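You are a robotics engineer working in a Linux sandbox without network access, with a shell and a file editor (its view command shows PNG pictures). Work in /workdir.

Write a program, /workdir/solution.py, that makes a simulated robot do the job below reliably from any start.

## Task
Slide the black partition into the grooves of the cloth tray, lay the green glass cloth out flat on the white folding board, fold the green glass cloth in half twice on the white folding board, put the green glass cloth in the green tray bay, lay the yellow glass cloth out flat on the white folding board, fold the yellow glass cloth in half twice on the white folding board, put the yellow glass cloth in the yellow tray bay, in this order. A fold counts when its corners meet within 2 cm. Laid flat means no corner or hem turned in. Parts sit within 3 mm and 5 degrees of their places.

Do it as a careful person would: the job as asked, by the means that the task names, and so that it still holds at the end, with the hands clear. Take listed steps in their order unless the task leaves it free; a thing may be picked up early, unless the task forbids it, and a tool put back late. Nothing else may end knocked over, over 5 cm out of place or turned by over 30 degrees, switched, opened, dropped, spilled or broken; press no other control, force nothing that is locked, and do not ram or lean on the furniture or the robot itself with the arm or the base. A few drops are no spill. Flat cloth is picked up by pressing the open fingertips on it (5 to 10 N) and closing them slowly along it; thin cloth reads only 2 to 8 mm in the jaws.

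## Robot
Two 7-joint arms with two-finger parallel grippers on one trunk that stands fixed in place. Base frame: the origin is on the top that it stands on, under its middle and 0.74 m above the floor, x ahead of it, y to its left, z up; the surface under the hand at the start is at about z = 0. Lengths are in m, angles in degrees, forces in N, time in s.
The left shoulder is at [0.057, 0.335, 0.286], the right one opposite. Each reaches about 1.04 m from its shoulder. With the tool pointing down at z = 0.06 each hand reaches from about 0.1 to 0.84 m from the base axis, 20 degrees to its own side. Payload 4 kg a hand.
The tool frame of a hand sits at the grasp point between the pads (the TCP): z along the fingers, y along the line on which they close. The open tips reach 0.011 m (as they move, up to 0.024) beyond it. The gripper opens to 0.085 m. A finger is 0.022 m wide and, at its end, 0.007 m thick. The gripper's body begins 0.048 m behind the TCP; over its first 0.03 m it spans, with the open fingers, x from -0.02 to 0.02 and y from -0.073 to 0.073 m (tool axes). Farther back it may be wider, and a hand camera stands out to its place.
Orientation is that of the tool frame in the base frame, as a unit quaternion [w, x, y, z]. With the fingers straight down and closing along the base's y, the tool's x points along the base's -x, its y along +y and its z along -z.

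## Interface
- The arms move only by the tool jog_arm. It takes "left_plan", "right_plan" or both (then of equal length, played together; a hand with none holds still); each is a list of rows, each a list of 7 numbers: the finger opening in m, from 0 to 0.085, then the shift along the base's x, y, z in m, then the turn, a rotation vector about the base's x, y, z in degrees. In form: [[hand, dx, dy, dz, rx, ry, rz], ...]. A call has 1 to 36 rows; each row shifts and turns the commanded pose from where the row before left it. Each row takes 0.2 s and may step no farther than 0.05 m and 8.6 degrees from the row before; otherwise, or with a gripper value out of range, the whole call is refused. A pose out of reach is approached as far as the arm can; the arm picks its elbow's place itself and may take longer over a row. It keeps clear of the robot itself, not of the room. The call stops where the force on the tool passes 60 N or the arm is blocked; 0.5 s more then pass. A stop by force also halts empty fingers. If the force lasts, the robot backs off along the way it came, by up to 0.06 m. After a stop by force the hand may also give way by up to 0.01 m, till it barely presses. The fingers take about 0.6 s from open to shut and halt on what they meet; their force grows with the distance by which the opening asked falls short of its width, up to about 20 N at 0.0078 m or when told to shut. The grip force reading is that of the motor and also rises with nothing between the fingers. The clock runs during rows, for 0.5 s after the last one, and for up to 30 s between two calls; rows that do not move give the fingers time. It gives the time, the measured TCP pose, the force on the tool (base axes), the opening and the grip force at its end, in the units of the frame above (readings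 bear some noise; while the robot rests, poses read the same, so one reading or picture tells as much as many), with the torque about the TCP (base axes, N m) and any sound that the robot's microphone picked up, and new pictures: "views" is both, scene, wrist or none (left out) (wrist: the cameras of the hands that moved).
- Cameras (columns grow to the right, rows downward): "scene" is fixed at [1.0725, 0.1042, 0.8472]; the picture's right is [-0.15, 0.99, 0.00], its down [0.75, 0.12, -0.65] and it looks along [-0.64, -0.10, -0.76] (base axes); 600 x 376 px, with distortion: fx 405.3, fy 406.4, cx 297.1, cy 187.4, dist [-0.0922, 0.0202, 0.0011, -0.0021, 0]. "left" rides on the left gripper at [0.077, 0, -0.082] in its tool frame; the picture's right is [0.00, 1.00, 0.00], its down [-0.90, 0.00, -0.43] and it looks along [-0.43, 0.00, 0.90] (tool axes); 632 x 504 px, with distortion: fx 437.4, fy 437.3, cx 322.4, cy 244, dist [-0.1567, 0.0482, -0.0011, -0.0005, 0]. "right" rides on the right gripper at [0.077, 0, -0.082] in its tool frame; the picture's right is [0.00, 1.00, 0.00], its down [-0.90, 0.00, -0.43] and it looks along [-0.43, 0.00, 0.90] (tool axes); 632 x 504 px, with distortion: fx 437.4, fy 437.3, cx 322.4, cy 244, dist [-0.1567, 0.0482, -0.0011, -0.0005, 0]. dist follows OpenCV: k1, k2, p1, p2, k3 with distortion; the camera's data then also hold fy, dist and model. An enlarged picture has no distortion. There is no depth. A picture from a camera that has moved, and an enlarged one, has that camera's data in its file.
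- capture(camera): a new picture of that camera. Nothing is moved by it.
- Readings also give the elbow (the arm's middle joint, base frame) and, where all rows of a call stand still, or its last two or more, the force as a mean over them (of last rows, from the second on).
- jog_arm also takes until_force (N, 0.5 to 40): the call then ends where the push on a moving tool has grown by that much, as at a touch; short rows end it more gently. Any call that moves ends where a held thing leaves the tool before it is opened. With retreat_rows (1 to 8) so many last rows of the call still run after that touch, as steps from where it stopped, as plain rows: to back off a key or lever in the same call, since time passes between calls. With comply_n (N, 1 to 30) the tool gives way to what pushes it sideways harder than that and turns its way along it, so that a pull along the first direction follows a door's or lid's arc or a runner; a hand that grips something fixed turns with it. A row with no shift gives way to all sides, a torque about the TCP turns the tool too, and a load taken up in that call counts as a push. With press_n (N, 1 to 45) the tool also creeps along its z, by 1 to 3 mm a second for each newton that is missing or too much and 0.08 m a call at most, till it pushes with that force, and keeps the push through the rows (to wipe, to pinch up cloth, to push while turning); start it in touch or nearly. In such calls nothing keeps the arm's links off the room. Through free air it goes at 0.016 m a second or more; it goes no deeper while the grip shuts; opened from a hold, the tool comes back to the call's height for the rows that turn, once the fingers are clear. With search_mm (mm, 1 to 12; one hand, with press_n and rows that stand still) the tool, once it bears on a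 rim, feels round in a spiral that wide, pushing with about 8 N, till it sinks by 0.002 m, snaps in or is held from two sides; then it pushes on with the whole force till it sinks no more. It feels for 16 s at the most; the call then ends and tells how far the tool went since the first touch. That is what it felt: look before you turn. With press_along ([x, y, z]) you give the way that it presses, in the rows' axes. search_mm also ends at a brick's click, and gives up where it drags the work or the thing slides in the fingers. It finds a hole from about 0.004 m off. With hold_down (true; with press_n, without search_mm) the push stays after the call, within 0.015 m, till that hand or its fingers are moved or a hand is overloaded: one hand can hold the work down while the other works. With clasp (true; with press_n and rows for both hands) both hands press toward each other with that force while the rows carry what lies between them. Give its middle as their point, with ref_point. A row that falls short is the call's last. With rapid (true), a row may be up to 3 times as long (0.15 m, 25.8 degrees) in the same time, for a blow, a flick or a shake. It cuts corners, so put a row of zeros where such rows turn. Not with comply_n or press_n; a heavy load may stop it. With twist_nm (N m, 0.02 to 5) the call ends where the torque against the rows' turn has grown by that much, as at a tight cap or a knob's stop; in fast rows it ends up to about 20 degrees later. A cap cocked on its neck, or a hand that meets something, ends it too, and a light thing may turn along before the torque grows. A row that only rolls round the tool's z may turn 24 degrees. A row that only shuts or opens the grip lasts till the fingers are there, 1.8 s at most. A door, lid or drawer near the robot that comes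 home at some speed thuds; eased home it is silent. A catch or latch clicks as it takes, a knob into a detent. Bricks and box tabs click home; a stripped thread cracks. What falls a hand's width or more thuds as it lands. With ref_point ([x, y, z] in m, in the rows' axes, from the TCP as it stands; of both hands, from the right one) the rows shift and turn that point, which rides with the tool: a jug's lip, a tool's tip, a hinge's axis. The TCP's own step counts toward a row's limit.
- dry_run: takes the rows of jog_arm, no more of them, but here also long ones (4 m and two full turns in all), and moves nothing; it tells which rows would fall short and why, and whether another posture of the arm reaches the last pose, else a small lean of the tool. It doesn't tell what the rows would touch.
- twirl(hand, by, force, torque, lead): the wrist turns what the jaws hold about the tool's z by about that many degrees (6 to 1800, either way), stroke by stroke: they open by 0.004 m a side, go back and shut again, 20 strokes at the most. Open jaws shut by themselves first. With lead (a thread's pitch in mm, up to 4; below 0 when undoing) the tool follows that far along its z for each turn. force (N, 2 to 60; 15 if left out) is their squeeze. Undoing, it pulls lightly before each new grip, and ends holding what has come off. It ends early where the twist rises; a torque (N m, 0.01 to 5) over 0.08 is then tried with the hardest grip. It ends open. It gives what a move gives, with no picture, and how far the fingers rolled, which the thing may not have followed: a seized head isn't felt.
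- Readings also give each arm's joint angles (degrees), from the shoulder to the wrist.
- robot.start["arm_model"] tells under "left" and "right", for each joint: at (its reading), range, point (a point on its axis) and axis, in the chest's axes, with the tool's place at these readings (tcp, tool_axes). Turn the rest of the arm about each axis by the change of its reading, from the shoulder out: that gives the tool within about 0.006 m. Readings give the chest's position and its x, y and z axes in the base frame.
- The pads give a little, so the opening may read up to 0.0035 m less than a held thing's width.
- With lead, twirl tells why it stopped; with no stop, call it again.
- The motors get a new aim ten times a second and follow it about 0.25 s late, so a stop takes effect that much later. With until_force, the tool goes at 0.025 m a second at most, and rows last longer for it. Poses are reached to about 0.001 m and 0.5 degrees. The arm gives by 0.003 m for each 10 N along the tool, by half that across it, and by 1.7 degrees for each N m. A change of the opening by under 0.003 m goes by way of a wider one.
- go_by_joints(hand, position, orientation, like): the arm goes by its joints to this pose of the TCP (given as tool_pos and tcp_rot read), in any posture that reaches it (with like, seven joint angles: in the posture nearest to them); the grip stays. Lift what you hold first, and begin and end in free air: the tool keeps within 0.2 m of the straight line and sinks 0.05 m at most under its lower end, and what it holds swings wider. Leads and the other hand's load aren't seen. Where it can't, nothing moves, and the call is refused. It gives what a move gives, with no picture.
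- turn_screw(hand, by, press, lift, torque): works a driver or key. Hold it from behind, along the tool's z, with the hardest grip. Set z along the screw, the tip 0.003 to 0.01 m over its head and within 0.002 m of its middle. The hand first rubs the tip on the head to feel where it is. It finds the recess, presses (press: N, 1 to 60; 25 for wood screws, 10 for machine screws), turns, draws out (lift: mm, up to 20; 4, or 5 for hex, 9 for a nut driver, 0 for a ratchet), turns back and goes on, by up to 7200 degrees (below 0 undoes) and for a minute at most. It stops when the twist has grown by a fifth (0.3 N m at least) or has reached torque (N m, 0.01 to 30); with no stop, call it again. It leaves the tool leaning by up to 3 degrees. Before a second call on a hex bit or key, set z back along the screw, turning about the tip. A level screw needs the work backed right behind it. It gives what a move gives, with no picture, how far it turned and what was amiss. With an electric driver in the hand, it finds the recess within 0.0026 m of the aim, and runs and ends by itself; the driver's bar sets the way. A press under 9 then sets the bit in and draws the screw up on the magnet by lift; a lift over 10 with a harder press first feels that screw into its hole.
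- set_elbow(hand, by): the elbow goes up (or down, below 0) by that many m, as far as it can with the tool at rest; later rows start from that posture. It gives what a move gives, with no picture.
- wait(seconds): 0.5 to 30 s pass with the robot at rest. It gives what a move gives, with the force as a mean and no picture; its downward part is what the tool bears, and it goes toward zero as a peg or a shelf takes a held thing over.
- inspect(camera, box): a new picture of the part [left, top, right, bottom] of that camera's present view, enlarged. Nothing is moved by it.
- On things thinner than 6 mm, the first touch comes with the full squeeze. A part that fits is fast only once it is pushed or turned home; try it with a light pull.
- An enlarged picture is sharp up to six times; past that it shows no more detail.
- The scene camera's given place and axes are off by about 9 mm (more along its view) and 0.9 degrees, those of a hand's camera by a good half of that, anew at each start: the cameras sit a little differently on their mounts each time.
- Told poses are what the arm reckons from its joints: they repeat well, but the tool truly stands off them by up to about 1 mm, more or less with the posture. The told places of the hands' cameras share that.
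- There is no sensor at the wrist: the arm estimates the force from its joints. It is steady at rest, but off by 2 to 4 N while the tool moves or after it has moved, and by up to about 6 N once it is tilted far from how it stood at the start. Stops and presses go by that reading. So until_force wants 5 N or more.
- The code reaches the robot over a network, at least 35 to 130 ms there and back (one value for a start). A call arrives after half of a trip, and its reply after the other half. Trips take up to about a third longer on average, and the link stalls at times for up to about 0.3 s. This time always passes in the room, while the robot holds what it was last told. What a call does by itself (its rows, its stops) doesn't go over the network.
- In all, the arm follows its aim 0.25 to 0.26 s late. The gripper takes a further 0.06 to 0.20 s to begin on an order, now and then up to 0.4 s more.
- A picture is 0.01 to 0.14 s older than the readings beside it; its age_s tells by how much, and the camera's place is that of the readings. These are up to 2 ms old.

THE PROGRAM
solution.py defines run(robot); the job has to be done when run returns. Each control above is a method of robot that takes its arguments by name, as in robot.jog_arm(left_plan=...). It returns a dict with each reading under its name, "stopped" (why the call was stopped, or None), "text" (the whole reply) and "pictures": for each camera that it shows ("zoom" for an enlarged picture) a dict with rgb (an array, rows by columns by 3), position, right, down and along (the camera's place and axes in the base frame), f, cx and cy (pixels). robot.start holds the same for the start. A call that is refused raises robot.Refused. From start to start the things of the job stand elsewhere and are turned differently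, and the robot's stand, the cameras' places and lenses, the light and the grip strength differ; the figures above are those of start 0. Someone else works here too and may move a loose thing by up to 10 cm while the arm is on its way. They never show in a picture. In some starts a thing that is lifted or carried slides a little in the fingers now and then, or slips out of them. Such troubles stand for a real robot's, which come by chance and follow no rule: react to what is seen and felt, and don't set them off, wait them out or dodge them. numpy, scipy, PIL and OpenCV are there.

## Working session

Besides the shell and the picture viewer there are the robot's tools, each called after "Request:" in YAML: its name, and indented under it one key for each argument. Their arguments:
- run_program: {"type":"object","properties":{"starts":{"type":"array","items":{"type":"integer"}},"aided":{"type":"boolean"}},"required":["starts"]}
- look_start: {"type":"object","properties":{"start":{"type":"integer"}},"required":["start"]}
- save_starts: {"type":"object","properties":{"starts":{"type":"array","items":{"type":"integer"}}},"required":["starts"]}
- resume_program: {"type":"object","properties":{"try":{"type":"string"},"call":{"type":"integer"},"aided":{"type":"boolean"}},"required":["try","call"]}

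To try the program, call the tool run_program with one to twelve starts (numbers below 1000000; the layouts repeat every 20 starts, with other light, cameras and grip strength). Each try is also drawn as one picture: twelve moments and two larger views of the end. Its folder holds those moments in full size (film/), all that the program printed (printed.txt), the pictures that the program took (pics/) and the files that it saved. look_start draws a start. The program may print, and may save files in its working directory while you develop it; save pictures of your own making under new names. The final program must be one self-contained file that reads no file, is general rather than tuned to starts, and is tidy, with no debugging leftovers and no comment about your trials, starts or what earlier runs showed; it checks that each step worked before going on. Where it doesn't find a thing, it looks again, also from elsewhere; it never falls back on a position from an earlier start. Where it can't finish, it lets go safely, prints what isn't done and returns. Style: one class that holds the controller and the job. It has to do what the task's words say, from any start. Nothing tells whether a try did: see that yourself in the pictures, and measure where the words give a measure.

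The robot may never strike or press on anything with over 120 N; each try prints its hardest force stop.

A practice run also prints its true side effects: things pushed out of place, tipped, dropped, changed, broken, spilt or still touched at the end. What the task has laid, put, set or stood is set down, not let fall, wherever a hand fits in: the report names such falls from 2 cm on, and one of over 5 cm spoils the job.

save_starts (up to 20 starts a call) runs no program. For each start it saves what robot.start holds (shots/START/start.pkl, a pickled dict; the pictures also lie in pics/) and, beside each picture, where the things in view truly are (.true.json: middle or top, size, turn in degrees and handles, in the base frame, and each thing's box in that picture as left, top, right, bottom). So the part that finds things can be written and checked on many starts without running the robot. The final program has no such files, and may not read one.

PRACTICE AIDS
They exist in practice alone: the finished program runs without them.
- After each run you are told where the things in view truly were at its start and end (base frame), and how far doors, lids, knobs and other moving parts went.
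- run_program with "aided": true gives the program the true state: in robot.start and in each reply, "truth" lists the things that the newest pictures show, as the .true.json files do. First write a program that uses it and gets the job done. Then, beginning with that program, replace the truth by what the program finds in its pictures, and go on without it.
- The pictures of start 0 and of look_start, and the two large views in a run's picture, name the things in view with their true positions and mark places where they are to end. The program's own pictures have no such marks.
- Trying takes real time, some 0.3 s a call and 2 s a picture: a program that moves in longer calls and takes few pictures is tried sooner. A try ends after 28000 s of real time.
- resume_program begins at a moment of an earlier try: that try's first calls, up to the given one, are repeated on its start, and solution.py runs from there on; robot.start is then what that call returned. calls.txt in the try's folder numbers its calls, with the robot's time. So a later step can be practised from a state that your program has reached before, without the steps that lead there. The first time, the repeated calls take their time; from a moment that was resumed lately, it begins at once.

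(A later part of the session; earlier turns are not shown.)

```bash
cd /workdir/dev; wc -l p*.py hooks.py e27.py build.sh; cat build.sh; cat hooks.py; cat e27.py
```

```text
  108 p0_head.py
  129 p1_motion.py
  274 p2_see.py
  195 p3_part.py
  147 p4_clothsee.py
  127 p5_clothmove.py
  196 p6_flat.py
   81 p7_fold.py
   53 p8_job.py
   18 pick.py
   30 pinches.py
  102 hooks.py
   37 e27.py
    2 build.sh
 1499 total
#!/bin/bash
cd /workdir; cat dev/p[0-9]_*.py dev/hooks.py dev/$1.py > solution.py; python3 -m py_compile solution.py; date


import time, pickle, traceback
np.set_printoptions(precision=4, suppress=True, linewidth=220)
class Cap(BaseException): pass
class Dev(ClothJob):
    cap = 400; colour = 'green'
    def __init__(s, robot):
        outer = s
        class R:
            def __getattr__(_, n):
                v = getattr(robot, n)
                if not callable(v) or n == 'Refused': return v
                def call(**kw):
                    r = v(**kw)
                    if r.get('truth'): outer.truth = r['truth']; outer.known.update({t['name']: t for t in r['truth']})
                    if n in ('go_by_joints', 'set_elbow'): outer.log('STRAIGHTEN', n[:3], kw['hand'][0]); outer.log('joints', np.int32(outer.now[kw['hand'] + '_joint angles']), '->', np.int32(r[kw['hand'] + '_joint angles']), r['clock'])
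                    return r
                return call
        s.known = {t['name']: t for t in robot.start.get('truth') or []}
        super().__init__(R()); s.t0 = time.time(); s.f = open('log.txt', 'w'); s.npic = 0; s.truth = robot.start.get('truth')
    def log(s, *a): print('[%.0f t=%.1f]' % (time.time() - s.t0, s.now['clock']), *a, file=s.f, flush=True)
    def say(s, *a): s.log('SAY', *a)
    def jog(s, plans, **kw):
        if s.now['clock'] > s.cap and not any(s.load.values()): raise Cap()
        ok = super().jog(plans, **kw)
        extra = [l for l in s.now['text'].split('\n') if not l.startswith(('left_', 'right_', 'clock', 'chest', 'left joints', 'right joints', 'stops so far'))]
        if extra: s.log('NOTE', extra)
        s.log('  jog', len(next(iter(plans.values()))), {k: v for k, v in kw.items()}, *[(h[0], np.round(s.where(h), 3).tolist(), 'F', s.now[h + '_ft_force'], 'o', s.now[h + '_opening'], 'j', np.int32(s.now[h + '_joint angles']).tolist(), 'el', np.round(s.now[h + '_elbow'], 2).tolist()) for h in plans])
        return ok
    def keep(s, pic):
        s.npic += 1; s.log('  pic', s.npic, pic['camera'])
        pickle.dump(dict(pic, rgb=cv2.imencode('.png', pic['rgb'])[1], truth=s.truth, poses={h: s.where(h) for h in HANDS}, grip=dict(s.grip), clock=s.now['clock'], board=s.board, tray=s.tray, stand=s.stand), open('p%03d.pkl' % s.npic, 'wb'))
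        return pic
    def picture(s, camera): return s.keep(super().picture(camera))
    def close_up(s, frame, size): return s.keep(super().close_up(frame, size))
    def thing(s, name): return next((x for n, x in s.known.items() if n.startswith(name)), {})
    def cloth(s, colour): return np.array(s.thing(colour + ' glass').get('own_corners', np.zeros((4, 3))))
    def index(s):
        G = np.array([[0.607, -0.248, 0.311], [0.609, -0.178, 0.338], [0.601, -0.212, 0.342], [0.593, -0.241, 0.347], [0.584, -0.223, 0.319], [0.482, -0.175, 0.215], [0.576, -0.194, 0.321], [0.607, -0.227, 0.359], [0.581, -0.248, 0.372], [0.536, -0.244, 0.285], [0.563, -0.243, 0.297], [0.604, -0.205, 0.33], [0.614, -0.227, 0.35], [0.617, -0.251, 0.359], [0.588, -0.19, 0.328], [0.563, -0.236, 0.372], [0.497, -0.204, 0.239], [0.48, -0.259, 0.272], [0.604, -0.222, 0.323], [0.546, -0.236, 0.279]])
        return int(np.argmin(np.linalg.norm(G[:, :2] - s.thing('green glass')['centre'][:2], axis=1)))
    def tag(s, name): s.log('TAG', name, s.npic)
    def note(s, name): s.close_up(s.board, (0.6, 0.7)); s.tag(name)
    def fit(s, model, guess, spread, spans):
        x, share = ClothJob.fit(model, guess, spread, spans); s.log('fit', x, round(share, 2)); return x, share
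    def calibrate(s):
        ok = super().calibrate()
        if s.known and s.board is not None: s.say('calib', ok, 'board', np.round((s.board[:2] - s.thing('white')['top'][:2]) * 1000, 1), 'tray', np.round((s.tray[:2] - s.thing('cloth tray')['centre'][:2]) * 1000, 1), 'edge', s.edge and round(s.edge, 3))
        return ok
    def find_partition(s):
        p = super().find_partition(); s.say('plate', p.frame, 'standing' if p.standing else 'tilt %.0f' % p.tilt, round(p.share, 2), s.thing('partition').get('centre')); return p
    def fit_partition(s):
        ok = super().fit_partition(); s.say('partition', ok, s.thing('partition').get('centre')); return ok
    def slide_in(s, shift):
        ok = super().slide_in(shift); s.say('slid', ok, s.now['left_opening']); return ok
    def sight(s, pic, colour, centre):
        s.tag('look'); s.last_seen = seen = super().sight(pic, colour, centre); return seen
    def agreement(s, hand, place, seen):
        a = super().agreement(hand, place, seen); s.log('agreement', hand, round(a, 2)); s.tag('hover')
        if a < 0.6: s.say('low agreement', round(a, 2))
        return a
    def pinch(s, spots, seen, *a):
        ok = super().pinch(spots, seen, *a); s.say('pinch' if ok else 'MISS', *['%s%.1f' % (h[0], 1000 * s.now[h + '_opening']) for h in spots]); return ok
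    def lopsidedness(s, *a):
        r = super().lopsidedness(*a); s.tag('ridge'); s.say('lop %.0f' % (r * 1000)); return r
    def open_out(s, holder, seen, tail, least):
        s.say('tail d%.0f m%.2f a%.0f' % (1000 * np.linalg.norm(tail.tip - s.tips(holder)[:2]), tail.merit, tail.angle), (tail.lengths * 1000).astype(int)); return super().open_out(holder, seen, tail, least)
    def can_join(s, holder, spot):
        r = super().can_join(holder, spot); s.say('join' if r else 'NOJOIN', np.int32(1000 * s.within(s.board, spot.place))); return r
    def lay_with_neighbour(s, holder, seen, single):
        if single: s.say('apex?', [(int(1000 * np.linalg.norm(c.tip - s.tips(holder)[:2])), round(c.merit, 1)) for c in seen.corners if c.merit > 0.1])
        return super().lay_with_neighbour(holder, seen, single)
    def hem_odds(s, seen, a, b):
        r = super().hem_odds(seen, a, b)
        if r > 0.02: s.log('odds', np.int32(1000 * s.within(s.board, a.tip)), np.int32(1000 * s.within(s.board, b.tip)), round(r, 2))
        return r
    def lay_by_corners(s, sense): s.say('lay', sense); return super().lay_by_corners(sense)
    def drag(s, seen, sense): s.say('drag', sense); return super().drag(seen, sense)
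    def find_cloth(s, colour):
        seen = super().find_cloth(colour); t = s.thing(colour + ' glass'); out = ['%s %.2f/%s' % (colour[0], seen.cover, t.get('lies_open'))]
        if seen.cover > 0.8:
            tips, short, sides = s.square(seen); out += [np.round(sides * 1000).astype(int), np.round(short * 1000).astype(int), np.round(s.sharpness(seen), 1)]
            if t: out += ['in', [int(1000 * cv2.pointPolygonTest(seen.ring.astype(np.float32), tuple(map(float, q)), True)) for q in (min(s.cloth(colour)[:, :2], key=lambda q: np.linalg.norm(q - tip)) for tip in tips)]]
        s.say(*out); return seen
    def gaps(s, name, seen=None):
        c = s.cloth(s.colour); d = np.linalg.norm(c[:, None] - c[None], axis=2); ext = np.round(s.extent(seen) * 1000).astype(int) if seen else ''
        if name == 'fold1':
            k = 1 + int(np.argmin(d[0, 1:])); r = [i for i in range(1, 4) if i != k]
            pairs = [sorted(p, key=lambda i: c[i, 2]) for p in ((0, k), r)]
            s.say(name, ext, [np.round((c[b] - c[a]) * 1000).astype(int).tolist() for a, b in pairs])
        else:
            c = c[np.argsort(c[:, 2])]; s.say(name, ext, 'max %.0f' % (d.max() * 1000), np.round((c - c.mean(0)) * 1000).astype(int).tolist())
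    def fold_twice(s, seen): s.gaps('fold1', seen); return super().fold_twice(seen)
    def turn_to_tray(s, seen): s.gaps('fold2', seen); return super().turn_to_tray(seen)
    def slide_into_bay(s, seen):
        s.gaps('turned', seen); ok = super().slide_into_bay(seen)
        if ok: s.view('left', s.at(s.tray, s.bay(seen.colour), 0), 0.3, 5); s.tag('look'); s.gaps('bay')
        return ok
def guarded(s, body):
    try: body(s); s.say('END')
    except Cap: s.say('CAP')
    except Exception as e: s.say('ERROR', repr(e)); s.log(traceback.format_exc())
class V(Dev):
    variant = 0; spreaded = False
    def first_grasp(s, seen, skip):
        if s.variant == 3 and not s.spreaded:
            s.spreaded = True; c = seen.corners[0]; leg = int(c.lengths.argmax()); n = s.way(s.heading(c.legs[leg]) + (90, -90)[leg])
            spot = s.spot('right', c.tip + 0.025 * c.legs[leg] + 0.017 * n, n)
            if s.land({'right': spot}, 0.012, seen):
                s.press({'right': n * 0.0365}, np.linspace(0.012, 0.085, 7)[1:], 5); s.lift(['right'], 0.05); s.find_cloth(seen.colour)
        return super().first_grasp(seen, skip)
    def lay_with_neighbour(s, holder, seen, single):
        if s.variant == 2 and not single and not s.spreaded:
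            s.spreaded = True; s.lies_free = lambda c: (s.__dict__.pop('once', None) is None and False); s.nfree = 0
            def lf(c):
                s.nfree += 1
                return ClothJob.lies_free(c) if s.nfree > 2 else False
            s.lies_free = lf
            return False
        return super().lay_with_neighbour(holder, seen, single)
    def store(s, colour):
        s.park(); s.follow_tray()
        def go():
            seen = s.find_cloth(colour); s.gaps('fold2', seen); ok = s.hang_into_bay(seen)
            if ok: s.view('left', s.at(s.tray, s.bay(colour), 0), 0.3, 5); s.tag('look'); s.gaps('bay')
            return ok
        s.persist(go, 3, 'bay')
    def hang_over(s, start, turn):
        s.close_up(s.board, (0.5, 0.6)); s.tag('hung'); return super().hang_over(start, turn)
def body(s):
    i = s.index() % 12
    colour, s.variant = (('green', 0), ('yellow', 1), ('yellow', 2), ('green', 0), ('yellow', 1), ('yellow', 3))[i % 6]
    s.fold_tilt = (30, 15)[i // 6 % 2]
    s.say('variant', i, colour, s.variant, s.fold_tilt)
    s.persist(s.calibrate, 2, 'calib')
    s.persist(s.fit_partition, 4, 'partition')
    s.do_cloth(colour)
def run(robot):
    s = V(robot); s.cap = 380; guarded(s, body)
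```

```bash
cd /workdir/dev; cat p0_head.py p1_motion.py
```

```text
"""Fits the partition into the cloth tray, then lays out, folds and stores two glass cloths."""
import contextlib
import itertools
from types import SimpleNamespace

import cv2
import numpy as np
from scipy.ndimage import gaussian_filter1d, minimum_filter1d
from scipy.optimize import least_squares
from scipy.spatial.transform import Rotation

HANDS = ("left", "right")
SIDE = {"left": 1, "right": -1}
OTHER = {"left": "right", "right": "left"}
UP = np.array([0.0, 0.0, 1.0])
FINGERS_DOWN = Rotation.from_quat([0, 1, 0, 0])

OPEN = 0.085                                  # widest opening of the jaws
CAMERA = np.array([0.077, 0.0, -0.082])       # a hand's camera in its tool frame
WRIST = 0.3095                                # from the wrist's centre to the TCP
REACH = (0.275, 0.705)                        # nearest and farthest that the wrist is sent from its shoulder
YAW_RANGE = (-5.0, 275.0)                     # turns that suit the left wrist; mirrored for the right
REST_JOINTS = np.array([-45, 15, -45, 112, 12, 60, 80])
GIVE = 0.0003                                 # m for each N along the tool

BOARD = (0.346, 0.356, 0.005)                 # size along its x and y, height of its top
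TRAY = (0.38, 0.2, 0.036)
TRAY_FLOOR, TRAY_WALL = 0.004, 0.004
BAY_OFFSET = 0.094                            # from the grooves to the middle of a bay
LABEL = (0.16, 0.17)                          # the coloured floor of a bay
PARTITION = (0.003, 0.19, 0.06)
STAND = (0.03, 0.04)
CLOTH = 0.274                                 # side of a cloth
BITE = 0.052                                  # opening from which cloth is pinched up
TABLE = (0.05, 0.85, -0.6, 0.75)              # where things are looked for: x from, to, y from, to


class ClothJob:
    """The two-arm controller, its picture processing and the job."""

    def __init__(self, robot):
        self.robot = robot
        self.now = robot.start
        self.grip = {h: float(np.clip(self.now[h + "_opening"], 0, OPEN)) for h in HANDS}
        self.pressed = {h: 0.0 for h in HANDS}
        self.load = {h: None for h in HANDS}
        self.mount = {camera: np.zeros(6) for camera in (*HANDS, "scene")}
        self.shoulder = {h: np.add(self.now["chest position"], robot.start["arm_model"][h]["point"][1]) for h in HANDS}
        self.board = self.tray = self.stand = self.edge = None

    # ---------------------------------------------------------------- geometry

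    @staticmethod
    def unit(v):
        return np.asarray(v, float) / max(np.linalg.norm(v), 1e-9)

    @staticmethod
    def way(degrees):
        """Level unit vector with this heading."""
        return np.array([np.cos(np.radians(degrees)), np.sin(np.radians(degrees))])

    @staticmethod
    def heading(v):
        return float(np.degrees(np.arctan2(v[1], v[0])))

    @staticmethod
    def wrap(degrees, period=360.0):
        return (degrees + period / 2) % period - period / 2

    @classmethod
    def at(cls, frame, x, y, z=None):
        """Base position of a point given in a level frame (x, y, heading)."""
        xy = np.array(frame[:2]) + x * cls.way(frame[2]) + y * cls.way(frame[2] + 90)
        return xy if z is None else np.append(xy, z)

    @classmethod
    def rectangle(cls, frame, size, z=None):
        """The corners, counterclockwise, of a level rectangle round a frame."""
        return np.array([cls.at(frame, sx * size[0] / 2, sy * size[1] / 2, z) for sx, sy in ((1, -1), (1, 1), (-1, 1), (-1, -1))])

    @classmethod
    def within(cls, frame, points):
        """Level base positions expressed in a frame (x, y, heading)."""
        d = np.asarray(points)[..., :2] - frame[:2]
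        return np.stack([d @ cls.way(frame[2]), d @ cls.way(frame[2] + 90)], -1)

    @staticmethod
    def pose(position, yaw, lean=(0.0, 0.0)):
        """A tool pose: position, turn about the vertical, and the degrees by which the fingers lean to x and y."""
        return np.array([*position, yaw, *lean], float)

    @staticmethod
    def attitude(pose):
        lean = Rotation.from_rotvec([pose[5], -pose[4], 0], degrees=True)
        return lean * Rotation.from_euler("z", pose[3], degrees=True) * FINGERS_DOWN

    @classmethod
    def as_pose(cls, position, attitude, rough_yaw):
        along = attitude.apply(UP)
        lean = cls.unit(along[:2]) * np.degrees(np.arctan2(np.hypot(*along[:2]), -along[2]))
        upright = Rotation.from_rotvec([lean[1], -lean[0], 0], degrees=True).inv() * attitude
        return cls.pose(position, rough_yaw + cls.wrap(cls.heading(upright.apply([-1, 0, 0])) - rough_yaw), lean)

    @staticmethod
    def tip_length(opening):
        """How far the fingertips reach beyond the TCP."""
        return 0.0248 - 1.9 * opening ** 2

    # ---------------------------------------------------------------- moving

    def where(self, hand):
        """The measured pose, its yaw unwound by the readings of the wrist's two rolling joints."""
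        (w, x, y, z), joints = self.now[hand + "_tcp_rot"], self.now[hand + "_joint angles"]
        rough = SIDE[hand] * (160 - joints[4] - joints[6])
        return self.as_pose(self.now[hand + "_tool_pos"], Rotation.from_quat([x, y, z, w]), rough)

    def force(self, hand):
        return np.array(self.now[hand + "_ft_force"], float)

    def holds(self, hand):
        return self.grip[hand] == 0 and self.now[hand + "_opening"] > 0.0014

    def is_at(self, hand, pose):
        now = self.where(hand)
        return np.linalg.norm(now[:3] - pose[:3]) < 0.008 and (self.attitude(now) * self.attitude(pose).inv()).magnitude() < 0.08

    def yaws(self, hand, yaw, period=180.0):
        """The yaws that this wrist can take and that equal this one but for whole periods."""
        options = self.wrap(yaw, period) + period * np.arange(-3, 4)
        return [y for y in options if YAW_RANGE[0] <= SIDE[hand] * y <= YAW_RANGE[1]]

    def stretch(self, hand, pose):
        """Distance from the shoulder to the wrist at this pose."""
        return np.linalg.norm(pose[:3] - WRIST * self.attitude(pose).apply(UP) - self.shoulder[hand])

    def in_reach(self, hand, pose, way=None):
        """This pose, leaned (in line with the shoulder, or along a given line) as far as the reach demands."""
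        outward = self.unit(pose[:2] - self.shoulder[hand][:2])
        way = outward if way is None else way * np.sign(way @ outward + 1e-9)
        pose = pose.copy()
        while self.stretch(hand, pose) > REACH[1] and np.hypot(*pose[4:]) < 50:
            pose[4:] += way
        while self.stretch(hand, pose) < REACH[0] and np.hypot(*pose[4:]) < 30:
            pose[4:] -= way
        return pose

    def tips(self, hand):
        """Where the fingertips are."""
        pose = self.where(hand)
        return pose[:3] + self.tip_length(self.grip[hand]) * self.attitude(pose).apply(UP)

    def by_tips(self, hand, tips, yaw, lean=(0.0, 0.0), way=None):
        """The pose, in reach, that brings the lowest edge of the fingertips to this place."""
        length = self.tip_length(self.grip[hand])
        pose = self.in_reach(hand, self.pose(tips + length * UP, yaw, lean), way)
        across, _, along = self.attitude(pose).as_matrix().T
        pose[:3] = tips - length * along + 0.01 * abs(across[2]) * UP
        return pose

    def jog(self, plans, **options):
        """Plays rows of any number; tells whether all of them ran."""
        for first in range(0, len(next(iter(plans.values()))), 36):
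            rows = {h + "_plan": np.array(plan[first:first + 36], float).tolist() for h, plan in plans.items()}
            self.now = self.robot.jog_arm(**rows, **options)
            if self.now["stopped"]:
                return False
        return True

    def move(self, routes, step=0.045, turn=8.0, rest=0, **options):
        """Takes one or both hands through their lists of poses, in step with each other; tells whether they got there."""
        last = {h: self.where(h) for h in routes}
        for h in routes:
            last[h][:3] += GIVE * self.pressed[h] * self.attitude(last[h]).apply(UP)
            self.pressed[h] = 0.0
        plans = {h: [] for h in routes}
        for goals in zip(*routes.values()):
            legs = {h: goal - last[h] for h, goal in zip(routes, goals)}
            count = max(max(np.linalg.norm(d[:3]) / step, (abs(d[3]) + np.hypot(*d[4:])) / turn) for d in legs.values())
            count = max(1, int(np.ceil(count)))
            for h, leg in legs.items():
                for _ in range(count):
                    goal = last[h] + leg / count
                    roll = (self.attitude(goal) * self.attitude(last[h]).inv()).as_rotvec(degrees=True)
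                    plans[h].append([self.grip[h], *leg[:3] / count, *roll])
                    last[h] = goal
        for h in routes:
            plans[h] += [[self.grip[h]] + [0] * 6] * rest
        return self.jog(plans, **options) and all(self.is_at(h, route[-1]) for h, route in routes.items())

    def travel(self, goals, height=0.16, rest=1):
        """Brings empty hands to these poses, clear of all that is on the table; an idle hand goes aside meanwhile."""
        idle = [h for h in HANDS if h not in goals and not self.load[h]]
        goals = {**{h: self.rest_pose(h) for h in idle if not self.is_at(h, self.rest_pose(h))}, **goals}
        routes = {}
        for h, goal in goals.items():
            rise, over = self.where(h), goal.copy()
            rise[2], over[2] = max(rise[2], height), max(over[2], height)
            routes[h] = [self.in_reach(h, rise), self.in_reach(h, over), goal]
        for k in (2, 0):
            if all(np.allclose(r[k], r[1] if k else self.where(h), atol=1e-3) for h, r in routes.items()):
                routes = {h: r[:k] + r[k + 1:] for h, r in routes.items()}
        arrived = (not routes or self.move(routes, step=0.07, turn=15.0, rest=rest, rapid=True)
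                   or self.move({h: [goal] for h, goal in goals.items()}, rest=rest))
        for h in idle:
            self.straighten(h)
        return arrived

    def park(self):
        self.travel({}, rest=0)

    def rest_pose(self, hand):
        return self.pose((0.36, SIDE[hand] * 0.42, 0.26), SIDE[hand] * 90)

    def straighten(self, hand):
        """Puts a resting arm right if its elbow has sunk or swung inward, or if its joints have wound up."""
        pose, elbow = self.rest_pose(hand), self.now[hand + "_elbow"]
        if SIDE[hand] * elbow[1] < 0.27 or elbow[2] < 0.65:
            self.now = self.robot.set_elbow(hand=hand, by=0.2)
        if self.is_at(hand, pose) and np.all(np.abs(self.now[hand + "_joint angles"] - REST_JOINTS) < (75, 60, 75, 60, 75, 55, 90)):
            return
        x, y, z, w = self.attitude(pose).as_quat()
        with contextlib.suppress(self.robot.Refused):
            self.now = self.robot.go_by_joints(hand=hand, position=pose[:3].tolist(), orientation=[w, x, y, z], like=REST_JOINTS.tolist())

    def set_grip(self, hands, opening, rows=2):
        for h in hands:
            self.grip[h] = opening
        self.jog({h: [[opening] + [0] * 6] * rows for h in hands})

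    def lift(self, hands, by, step=0.025, **options):
        return self.move({h: [self.where(h) + [0, 0, by, 0, 0, 0]] for h in hands}, step=step, **options)

    def let_go(self, hands, opening):
        self.set_grip(hands, opening)
        self.load.update({h: None for h in hands})
        self.lift(hands, 0.07)
```

```bash
cd /workdir/dev; cat p2_see.py
```

```text
    # ---------------------------------------------------------------- pictures

    @staticmethod
    def axes(pic):
        return np.stack([pic["right"], pic["down"], pic["along"]], 1)

    @classmethod
    def remounted(cls, pic, error):
        """The picture with its told place and axes corrected by the error of the camera's mount."""
        u, _, v = np.linalg.svd(pic["told"][1])
        axes = u @ v @ Rotation.from_rotvec(error[3:]).as_matrix()
        return dict(pic, position=pic["told"][0] + u @ v @ error[:3], right=axes[:, 0], down=axes[:, 1], along=axes[:, 2])

    def calibrated(self, pic, camera):
        pic = {"fy": pic["f"], "dist": np.zeros(5), **pic, "camera": camera, "told": (pic["position"], self.axes(pic)),
               "opening": self.now.get(camera + "_opening")}
        return self.remounted(pic, self.mount[camera])

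    def picture(self, camera):
        return self.calibrated(self.robot.capture(camera=camera)["pictures"][camera], camera)

    def close_up(self, frame, size):
        """An enlarged picture, by the scene camera, of a level rectangle."""
        whole = self.calibrated(self.robot.start["pictures"]["scene"], "scene")
        pixels = np.clip(self.project(whole, self.rectangle(frame, size, 0.0)), 0, whole["rgb"].shape[1::-1])
        box = [int(v) for v in (*pixels.min(0), *pixels.max(0))]
        return self.calibrated(self.robot.inspect(camera="scene", box=box)["pictures"]["zoom"], "scene")

    def view_pose(self, hand, target, height, yaw, slant=15.0):
        """Where the hand has to be for its camera, at this height, to see the target slanting down."""
        camera = np.append(target[:2] - self.way(yaw) * height * np.tan(np.radians(slant)), height)
        upright = self.pose((0, 0, 0), yaw)
        return self.in_reach(hand, self.pose(camera - self.attitude(upright).apply(CAMERA), yaw))

    def view(self, hand, target, height, yaw, slant=15.0):
        self.grip[hand] = OPEN
        self.travel({hand: self.view_pose(hand, target, height, yaw, slant)}, rest=2)
        return self.picture(hand)

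    def survey(self):
        """Pictures of the table: by the scene camera, then by the hands' cameras from several places."""
        self.park()
        yield self.picture("scene")
        for hand, spots in (("left", ((0.5, 0.15), (0.5, 0.42), (0.3, 0.2))), ("right", ((0.5, -0.2), (0.3, -0.2)))):
            for spot in spots:
                yield self.view(hand, np.array(spot), 0.44, SIDE[hand] * 90)

    def search(self, finder, name):
        for pic in self.survey():
            found = finder(pic)
            if found is not None:
                return found
        raise RuntimeError("the %s was not found" % name)

    @classmethod
    def project(cls, pic, points):
        local = (np.asarray(points, float) - pic["position"]) @ cls.axes(pic)
        x, y = np.moveaxis(local[..., :2] / np.maximum(local[..., 2:], 1e-6), -1, 0)
        k1, k2, p1, p2, k3 = pic["dist"]
        r2 = np.minimum(x * x + y * y, 2.0)
        gain = 1 + r2 * (k1 + r2 * (k2 + r2 * k3))
        u = x * gain + 2 * p1 * x * y + p2 * (r2 + 2 * x * x)
        v = y * gain + p1 * (r2 + 2 * y * y) + 2 * p2 * x * y
        return np.stack([pic["cx"] + pic["f"] * u, pic["cy"] + pic["fy"] * v], -1).astype(np.float32)

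    @staticmethod
    def unhidden(pic, pixels):
        """Which pixels lie in the picture and are not covered by the camera's own fingers."""
        u, v = pixels[..., 0], pixels[..., 1]
        rows, columns = pic["rgb"].shape[:2]
        inside = (u > 2) & (u < columns - 3) & (v > 2) & (v < rows - 3)
        if pic["camera"] == "scene":
            return inside
        beyond_tips = v < pic["cy"] + (0.12 if pic["opening"] > 0.08 else 0.03) * pic["f"]
        return inside & (beyond_tips | (np.abs(u - pic["cx"]) < (3.9 * pic["opening"] - 0.06) * pic["f"]))

    @classmethod
    def top_view(cls, pic, box, z, cell):
        """The picture as a map of the level z (rows along x, columns along y), and which cells it shows."""
        x, y = np.meshgrid(np.arange(box[0], box[1], cell), np.arange(box[2], box[3], cell), indexing="ij")
        pixels = cls.project(pic, np.stack([x, y, np.full_like(x, z)], -1))
        return cv2.remap(pic["rgb"], pixels, None, cv2.INTER_LINEAR).astype(np.float32), cls.unhidden(pic, pixels)

    @staticmethod
    def coloured(image, colour):
        """Mask of the green or the yellow parts of an image."""
        red, green, blue = np.moveaxis(np.log(cv2.GaussianBlur(image, (0, 0), 0.8) + 8), -1, 0)
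        tint = green - (red + blue) / 2
        if colour == "green":
            return (tint > 0.11) & (green > red + 0.07) & (green > blue - 0.03) & (green > 3.6)
        return (tint > 0.14) & (red > blue + 0.55) & (red > green - 0.03) & (red > 3.9)

    @classmethod
    def rectangles(cls, mask, box, cell, clean):
        """For each patch of a map: its frame (y along the longer side), length, width and how well it fills them."""
        mask = cv2.morphologyEx(mask.astype(np.uint8), cv2.MORPH_OPEN, np.ones((int(clean / cell) | 1,) * 2))
        for contour in cv2.findContours(mask, cv2.RETR_EXTERNAL, cv2.CHAIN_APPROX_SIMPLE)[0]:
            corners = cv2.boxPoints(cv2.minAreaRect(contour))[:, ::-1] * cell + [box[0], box[2]]
            short, long = sorted((corners[1] - corners[0], corners[2] - corners[1]), key=np.linalg.norm)
            length, width = np.linalg.norm(long), np.linalg.norm(short)
            frame = np.array([*corners.mean(0), cls.wrap(cls.heading(long) - 90, 180)])
            yield frame, length, width, cv2.contourArea(contour) * cell ** 2 / max(length * width, 1e-9)

    def spot_board(self, pic):
        image, shown = self.top_view(pic, TABLE, BOARD[2], 0.004)
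        white = image.min(2) * shown
        for share in (0.7, 0.8, 0.6):
            for frame, length, width, fill in self.rectangles(white > share * np.percentile(white, 96), TABLE, 0.004, 0.06):
                if 0.32 < width and length < 0.39 and fill > 0.85:
                    return np.array([*frame[:2], self.wrap(frame[2], 90)])
        return None

    def spot_tray(self, pic):
        """The tray's frame; its x points to the green bay."""
        image, shown = self.top_view(pic, TABLE, TRAY_FLOOR, 0.003)
        labels = [[frame for frame, length, width, fill in self.rectangles(self.coloured(image, c) & shown, TABLE, 0.003, 0.009)
                   if 0.1 < width and length < 0.19 and fill > 0.82] for c in ("green", "yellow")]
        for green in labels[0]:
            for yellow in labels[1]:
                apart = green[:2] - yellow[:2]
                if abs(np.linalg.norm(apart) - 2 * BAY_OFFSET) < 0.03:
                    return np.array([*(green[:2] + yellow[:2]) / 2, self.heading(apart)])
        return None

    def dark_patches(self, pic, z):
        """Frames of the dark grey patches of the partition's size that the left hand reaches, the likeliest first."""
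        image, shown = self.top_view(pic, TABLE, z, 0.002)
        red, green, blue = np.moveaxis(image + 1, -1, 0)
        table = shown & (blue > 1.2 * red)
        if not table.any():
            return []
        grey = shown & (blue / red < 0.89 * np.median((blue / red)[table])) & (blue > 0.6 * green)
        found = []
        for darkness in (0.55, 0.85):
            dark = cv2.morphologyEx(np.uint8(grey & (blue < darkness * np.median(blue[table]))), cv2.MORPH_CLOSE, np.ones((3, 3)))
            for frame, length, width, fill in self.rectangles(dark, TABLE, 0.002, 0.006):
                known = any(np.linalg.norm(frame[:2] - other[:2]) < 0.015 for _, other in found)
                if 0.16 < length < 0.27 and width < 0.11 and fill > 0.5 and frame[0] > 0.15 and frame[1] > -0.15 and not known:
                    found.append((abs(length - PARTITION[1]) + 0.3 * abs(width - PARTITION[2]) - 0.05 * fill, frame))
        return [frame for _, frame in sorted(found, key=lambda patch: patch[0])]

    # ---------------------------------------------------------------- fitting outlines

    @staticmethod
    def contrast(pic, kind):
        """An image in which a thing of this kind is brighter than what surrounds it."""
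        red, green, blue = np.moveaxis(pic["rgb"].astype(np.float32), -1, 0)
        return {"white": red, "label": green - np.minimum(red, blue), "black": -100 * np.log(blue + 30)}[kind]

    @classmethod
    def outer_edges(cls, pic, frame, size, kind):
        """The outline of a box on the table; each edge is (one end, other end, way out, kind of contrast)."""
        edges = []
        for k in range(4):
            out = np.append(cls.way(frame[2] + 90 * k), 0)
            top, foot = cls.rectangle(frame, size, size[2]), cls.rectangle(frame, size, 0.0)
            corners = foot if size[2] > 0.01 and (pic["position"] - top[k]) @ out > 0 else top
            edges.append((corners[k], corners[(k + 1) % 4], out, kind))
        return edges

    @classmethod
    def label_edges(cls, pic, tray, size=LABEL):
        return [edge for side in (1, -1) for edge in
                cls.outer_edges(pic, (*cls.at(tray, side * BAY_OFFSET, 0), tray[2]), (*size, TRAY_FLOOR), "label")]

    @classmethod
    def edge_rays(cls, pic, edge, span):
        """Rays (in the camera's axes) to where the picture shows this edge, at most span from where it should be."""
        a, b, out, kind = edge
        spots = a + np.linspace(0.06, 0.94, 25)[:, None] * (b - a)
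        offsets = np.arange(-span, span + 1e-9, 0.00025)
        pixels = cls.project(pic, spots[:, None] + offsets[:, None] * out)
        profile = cv2.remap(cls.contrast(pic, kind), pixels, None, cv2.INTER_LINEAR)
        slope = -4 * np.gradient(cv2.GaussianBlur(profile, (0, 0), 2.5, sigmaY=0.01), axis=1)
        shown = cls.unhidden(pic, pixels)
        peak, row = (slope * shown).argmax(1), np.arange(len(spots))
        k = np.clip(peak, 4, len(offsets) - 5)
        good = (k == peak) & (slope[row, k] > 5) & shown[row, k - 4] & shown[row, k + 4]
        before, top, after = (slope[row, k + d] for d in (-1, 0, 1))
        found = offsets[k] + 0.000125 * (before - after) / np.minimum(before - 2 * top + after, -1e-9)
        return ((spots + found[:, None] * out)[good] - pic["position"]) @ cls.axes(pic)

    @classmethod
    def fit(cls, model, guess, spread, spans):
        """Fits numbers so that the edges lie on the pictures; model(numbers) lists (picture, edges).

        Gives the numbers and the share of the expected edge points that agree with them."""
        numbers = guess = np.array(guess, float)

        def misses(x):
            rows = []
            for (pic, edges), found in zip(model(x), rays):
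                for (a, b, _, _), ray in zip(edges, found):
                    normal = cls.unit(np.cross(a - pic["position"], b - a))
                    rows.append(ray @ cls.axes(pic).T @ normal / 0.0004)
            return np.concatenate(rows + [2 * (x - guess) / spread])

        for span in spans:
            rays = [[cls.edge_rays(pic, edge, span) for edge in edges] for pic, edges in model(numbers)]
            result = least_squares(misses, numbers, x_scale=spread, loss="cauchy" if span < 0.01 else "soft_l1", max_nfev=25)
            numbers = result.x
        expected = sum(cls.unhidden(pic, cls.project(pic, a + np.linspace(0.06, 0.94, 25)[:, None] * (b - a))).sum()
                       for pic, edges in model(numbers) for a, b, _, _ in edges)
        return numbers, np.sum(np.abs(result.fun[:-len(guess)]) < 3) / max(expected, 20)

    def fit_tray(self, pic, guess):
        """The tray's frame, if the picture shows it near this guess."""
        frame, share = self.fit(lambda x: [(pic, self.label_edges(pic, x) + self.outer_edges(pic, x, TRAY, "white"))],
                                guess, np.array([0.05, 0.05, 10]), (0.012, 0.005, 0.002))
        return frame if share > 0.35 else None

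    def follow_tray(self):
        """Checks with the scene camera that the tray is where it was measured, and finds it anew if it is not."""
        frame = self.fit_tray(self.close_up(self.tray, (0.5, 0.3)), self.tray)
        if frame is None:
            guess = self.spot_tray(self.picture("scene"))
            if guess is None and any(self.load.values()):
                return
            guess = self.search(self.spot_tray, "cloth tray") if guess is None else guess
            frame = self.fit_tray(self.close_up(guess, (0.5, 0.3)), guess)
            frame = guess if frame is None else frame
        if np.linalg.norm(frame[:2] - self.tray[:2]) > 0.004 or abs(frame[2] - self.tray[2]) > 1.5:
            self.tray = frame

    def table_edge(self, pic):
        """The board's x at which the table ends; None where the picture shows no end within reach."""
        xs = np.arange(BOARD[0] / 2 + 0.012, BOARD[0] / 2 + 0.12, 0.001)
        pixels = self.project(pic, [[self.at(self.board, x, y, 0.0) for x in xs] for y in np.linspace(-0.14, 0.14, 29)])
        strip = np.log(cv2.remap(pic["rgb"], pixels, None, cv2.INTER_LINEAR) + 8.0)
        hue = np.ma.median(np.ma.array(strip[..., 2] - strip[..., 0], mask=~self.unhidden(pic, pixels)), axis=0)
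        change = np.ma.filled(np.abs(hue[6:] - hue[:-6]), 0)
        return xs[change.argmax() + 3] if change.max() > 0.2 else None

    def calibrate(self):
        """Finds the board, the tray and the table's far edge, and from several views the errors of the camera mounts."""
        board, tray = self.search(self.spot_board, "folding board"), self.search(self.spot_tray, "cloth tray")
        of_board = [self.view(hand, self.at(board, x, SIDE[hand] * y), height, SIDE[hand] * yaw) for hand in ("right", "left")
                    for x, y, height, yaw in ((-0.02, 0.1, 0.4, 90), (-0.04, -0.02, 0.36, 10), (-0.07, 0.16, 0.27, 10),
                                              (-0.12, 0.13, 0.26, 180), (-0.12, -0.05, 0.3, 180))]
        of_tray = [self.view("left", self.at(tray, x, y), height, yaw, 13)
                   for x, y, height, yaw in ((0.06, 0.04, 0.3, 180), (-0.04, -0.04, 0.3, 180), (0, 0.02, 0.4, 90))]

        def by_hands(x):
            seen = [self.remounted(p, x[:6] if p["camera"] == "left" else x[6:12]) for p in of_board + of_tray]
            return ([(p, self.outer_edges(p, x[12:15], (*x[18:20], BOARD[2]), "white")) for p in seen[:len(of_board)]]
                    + [(p, self.label_edges(p, x[15:18], x[20:22])) for p in seen[len(of_board):]])

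        def by_scene(x):
            p = self.remounted(overview, x)
            return [(p, self.outer_edges(p, self.board, BOARD, "white") + self.label_edges(p, self.tray)
                     + self.outer_edges(p, self.tray, TRAY, "white"))]

        guess = [*np.zeros(12), *self.refine(board, of_board, self.spot_board),
                 *self.refine(tray, of_tray, self.spot_tray), *BOARD[:2], *LABEL]
        spread = np.array(([0.004] * 3 + [0.008] * 3) * 2 + [0.05, 0.05, 10] * 2 + [0.003] * 4)
        x, share = self.fit(by_hands, guess, spread, (0.02, 0.01, 0.004, 0.002))
        if share < 0.75:
            return False
        self.mount["left"], self.mount["right"], self.board, self.tray = x[:6], x[6:12], x[12:15], x[15:18]
        ends = [x for x in (self.table_edge(self.remounted(p, self.mount[p["camera"]])) for p in of_board) if x is not None]
        self.edge = np.median(ends) if len(ends) > 1 else None
        self.park()
        overview = self.close_up((*(self.board[:2] * 0.62 + self.tray[:2] * 0.38), self.board[2]), (0.46, 0.7))
        spotted = self.spot_board(self.remounted(overview, np.zeros(6)))
        shift = np.zeros(2) if spotted is None else self.board[:2] - spotted[:2]
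        guess = np.append(np.append(shift, 0) @ overview["told"][1], np.zeros(3))
        self.mount["scene"], share = self.fit(by_scene, guess, np.full(6, 0.02), (0.012, 0.006, 0.003))
        return share > 0.4

    @staticmethod
    def refine(frame, pictures, finder):
        """The middle one of the frames that these closer pictures give, if they give any."""
        return np.median([found for found in map(finder, pictures) if found is not None] or [frame], axis=0)
```

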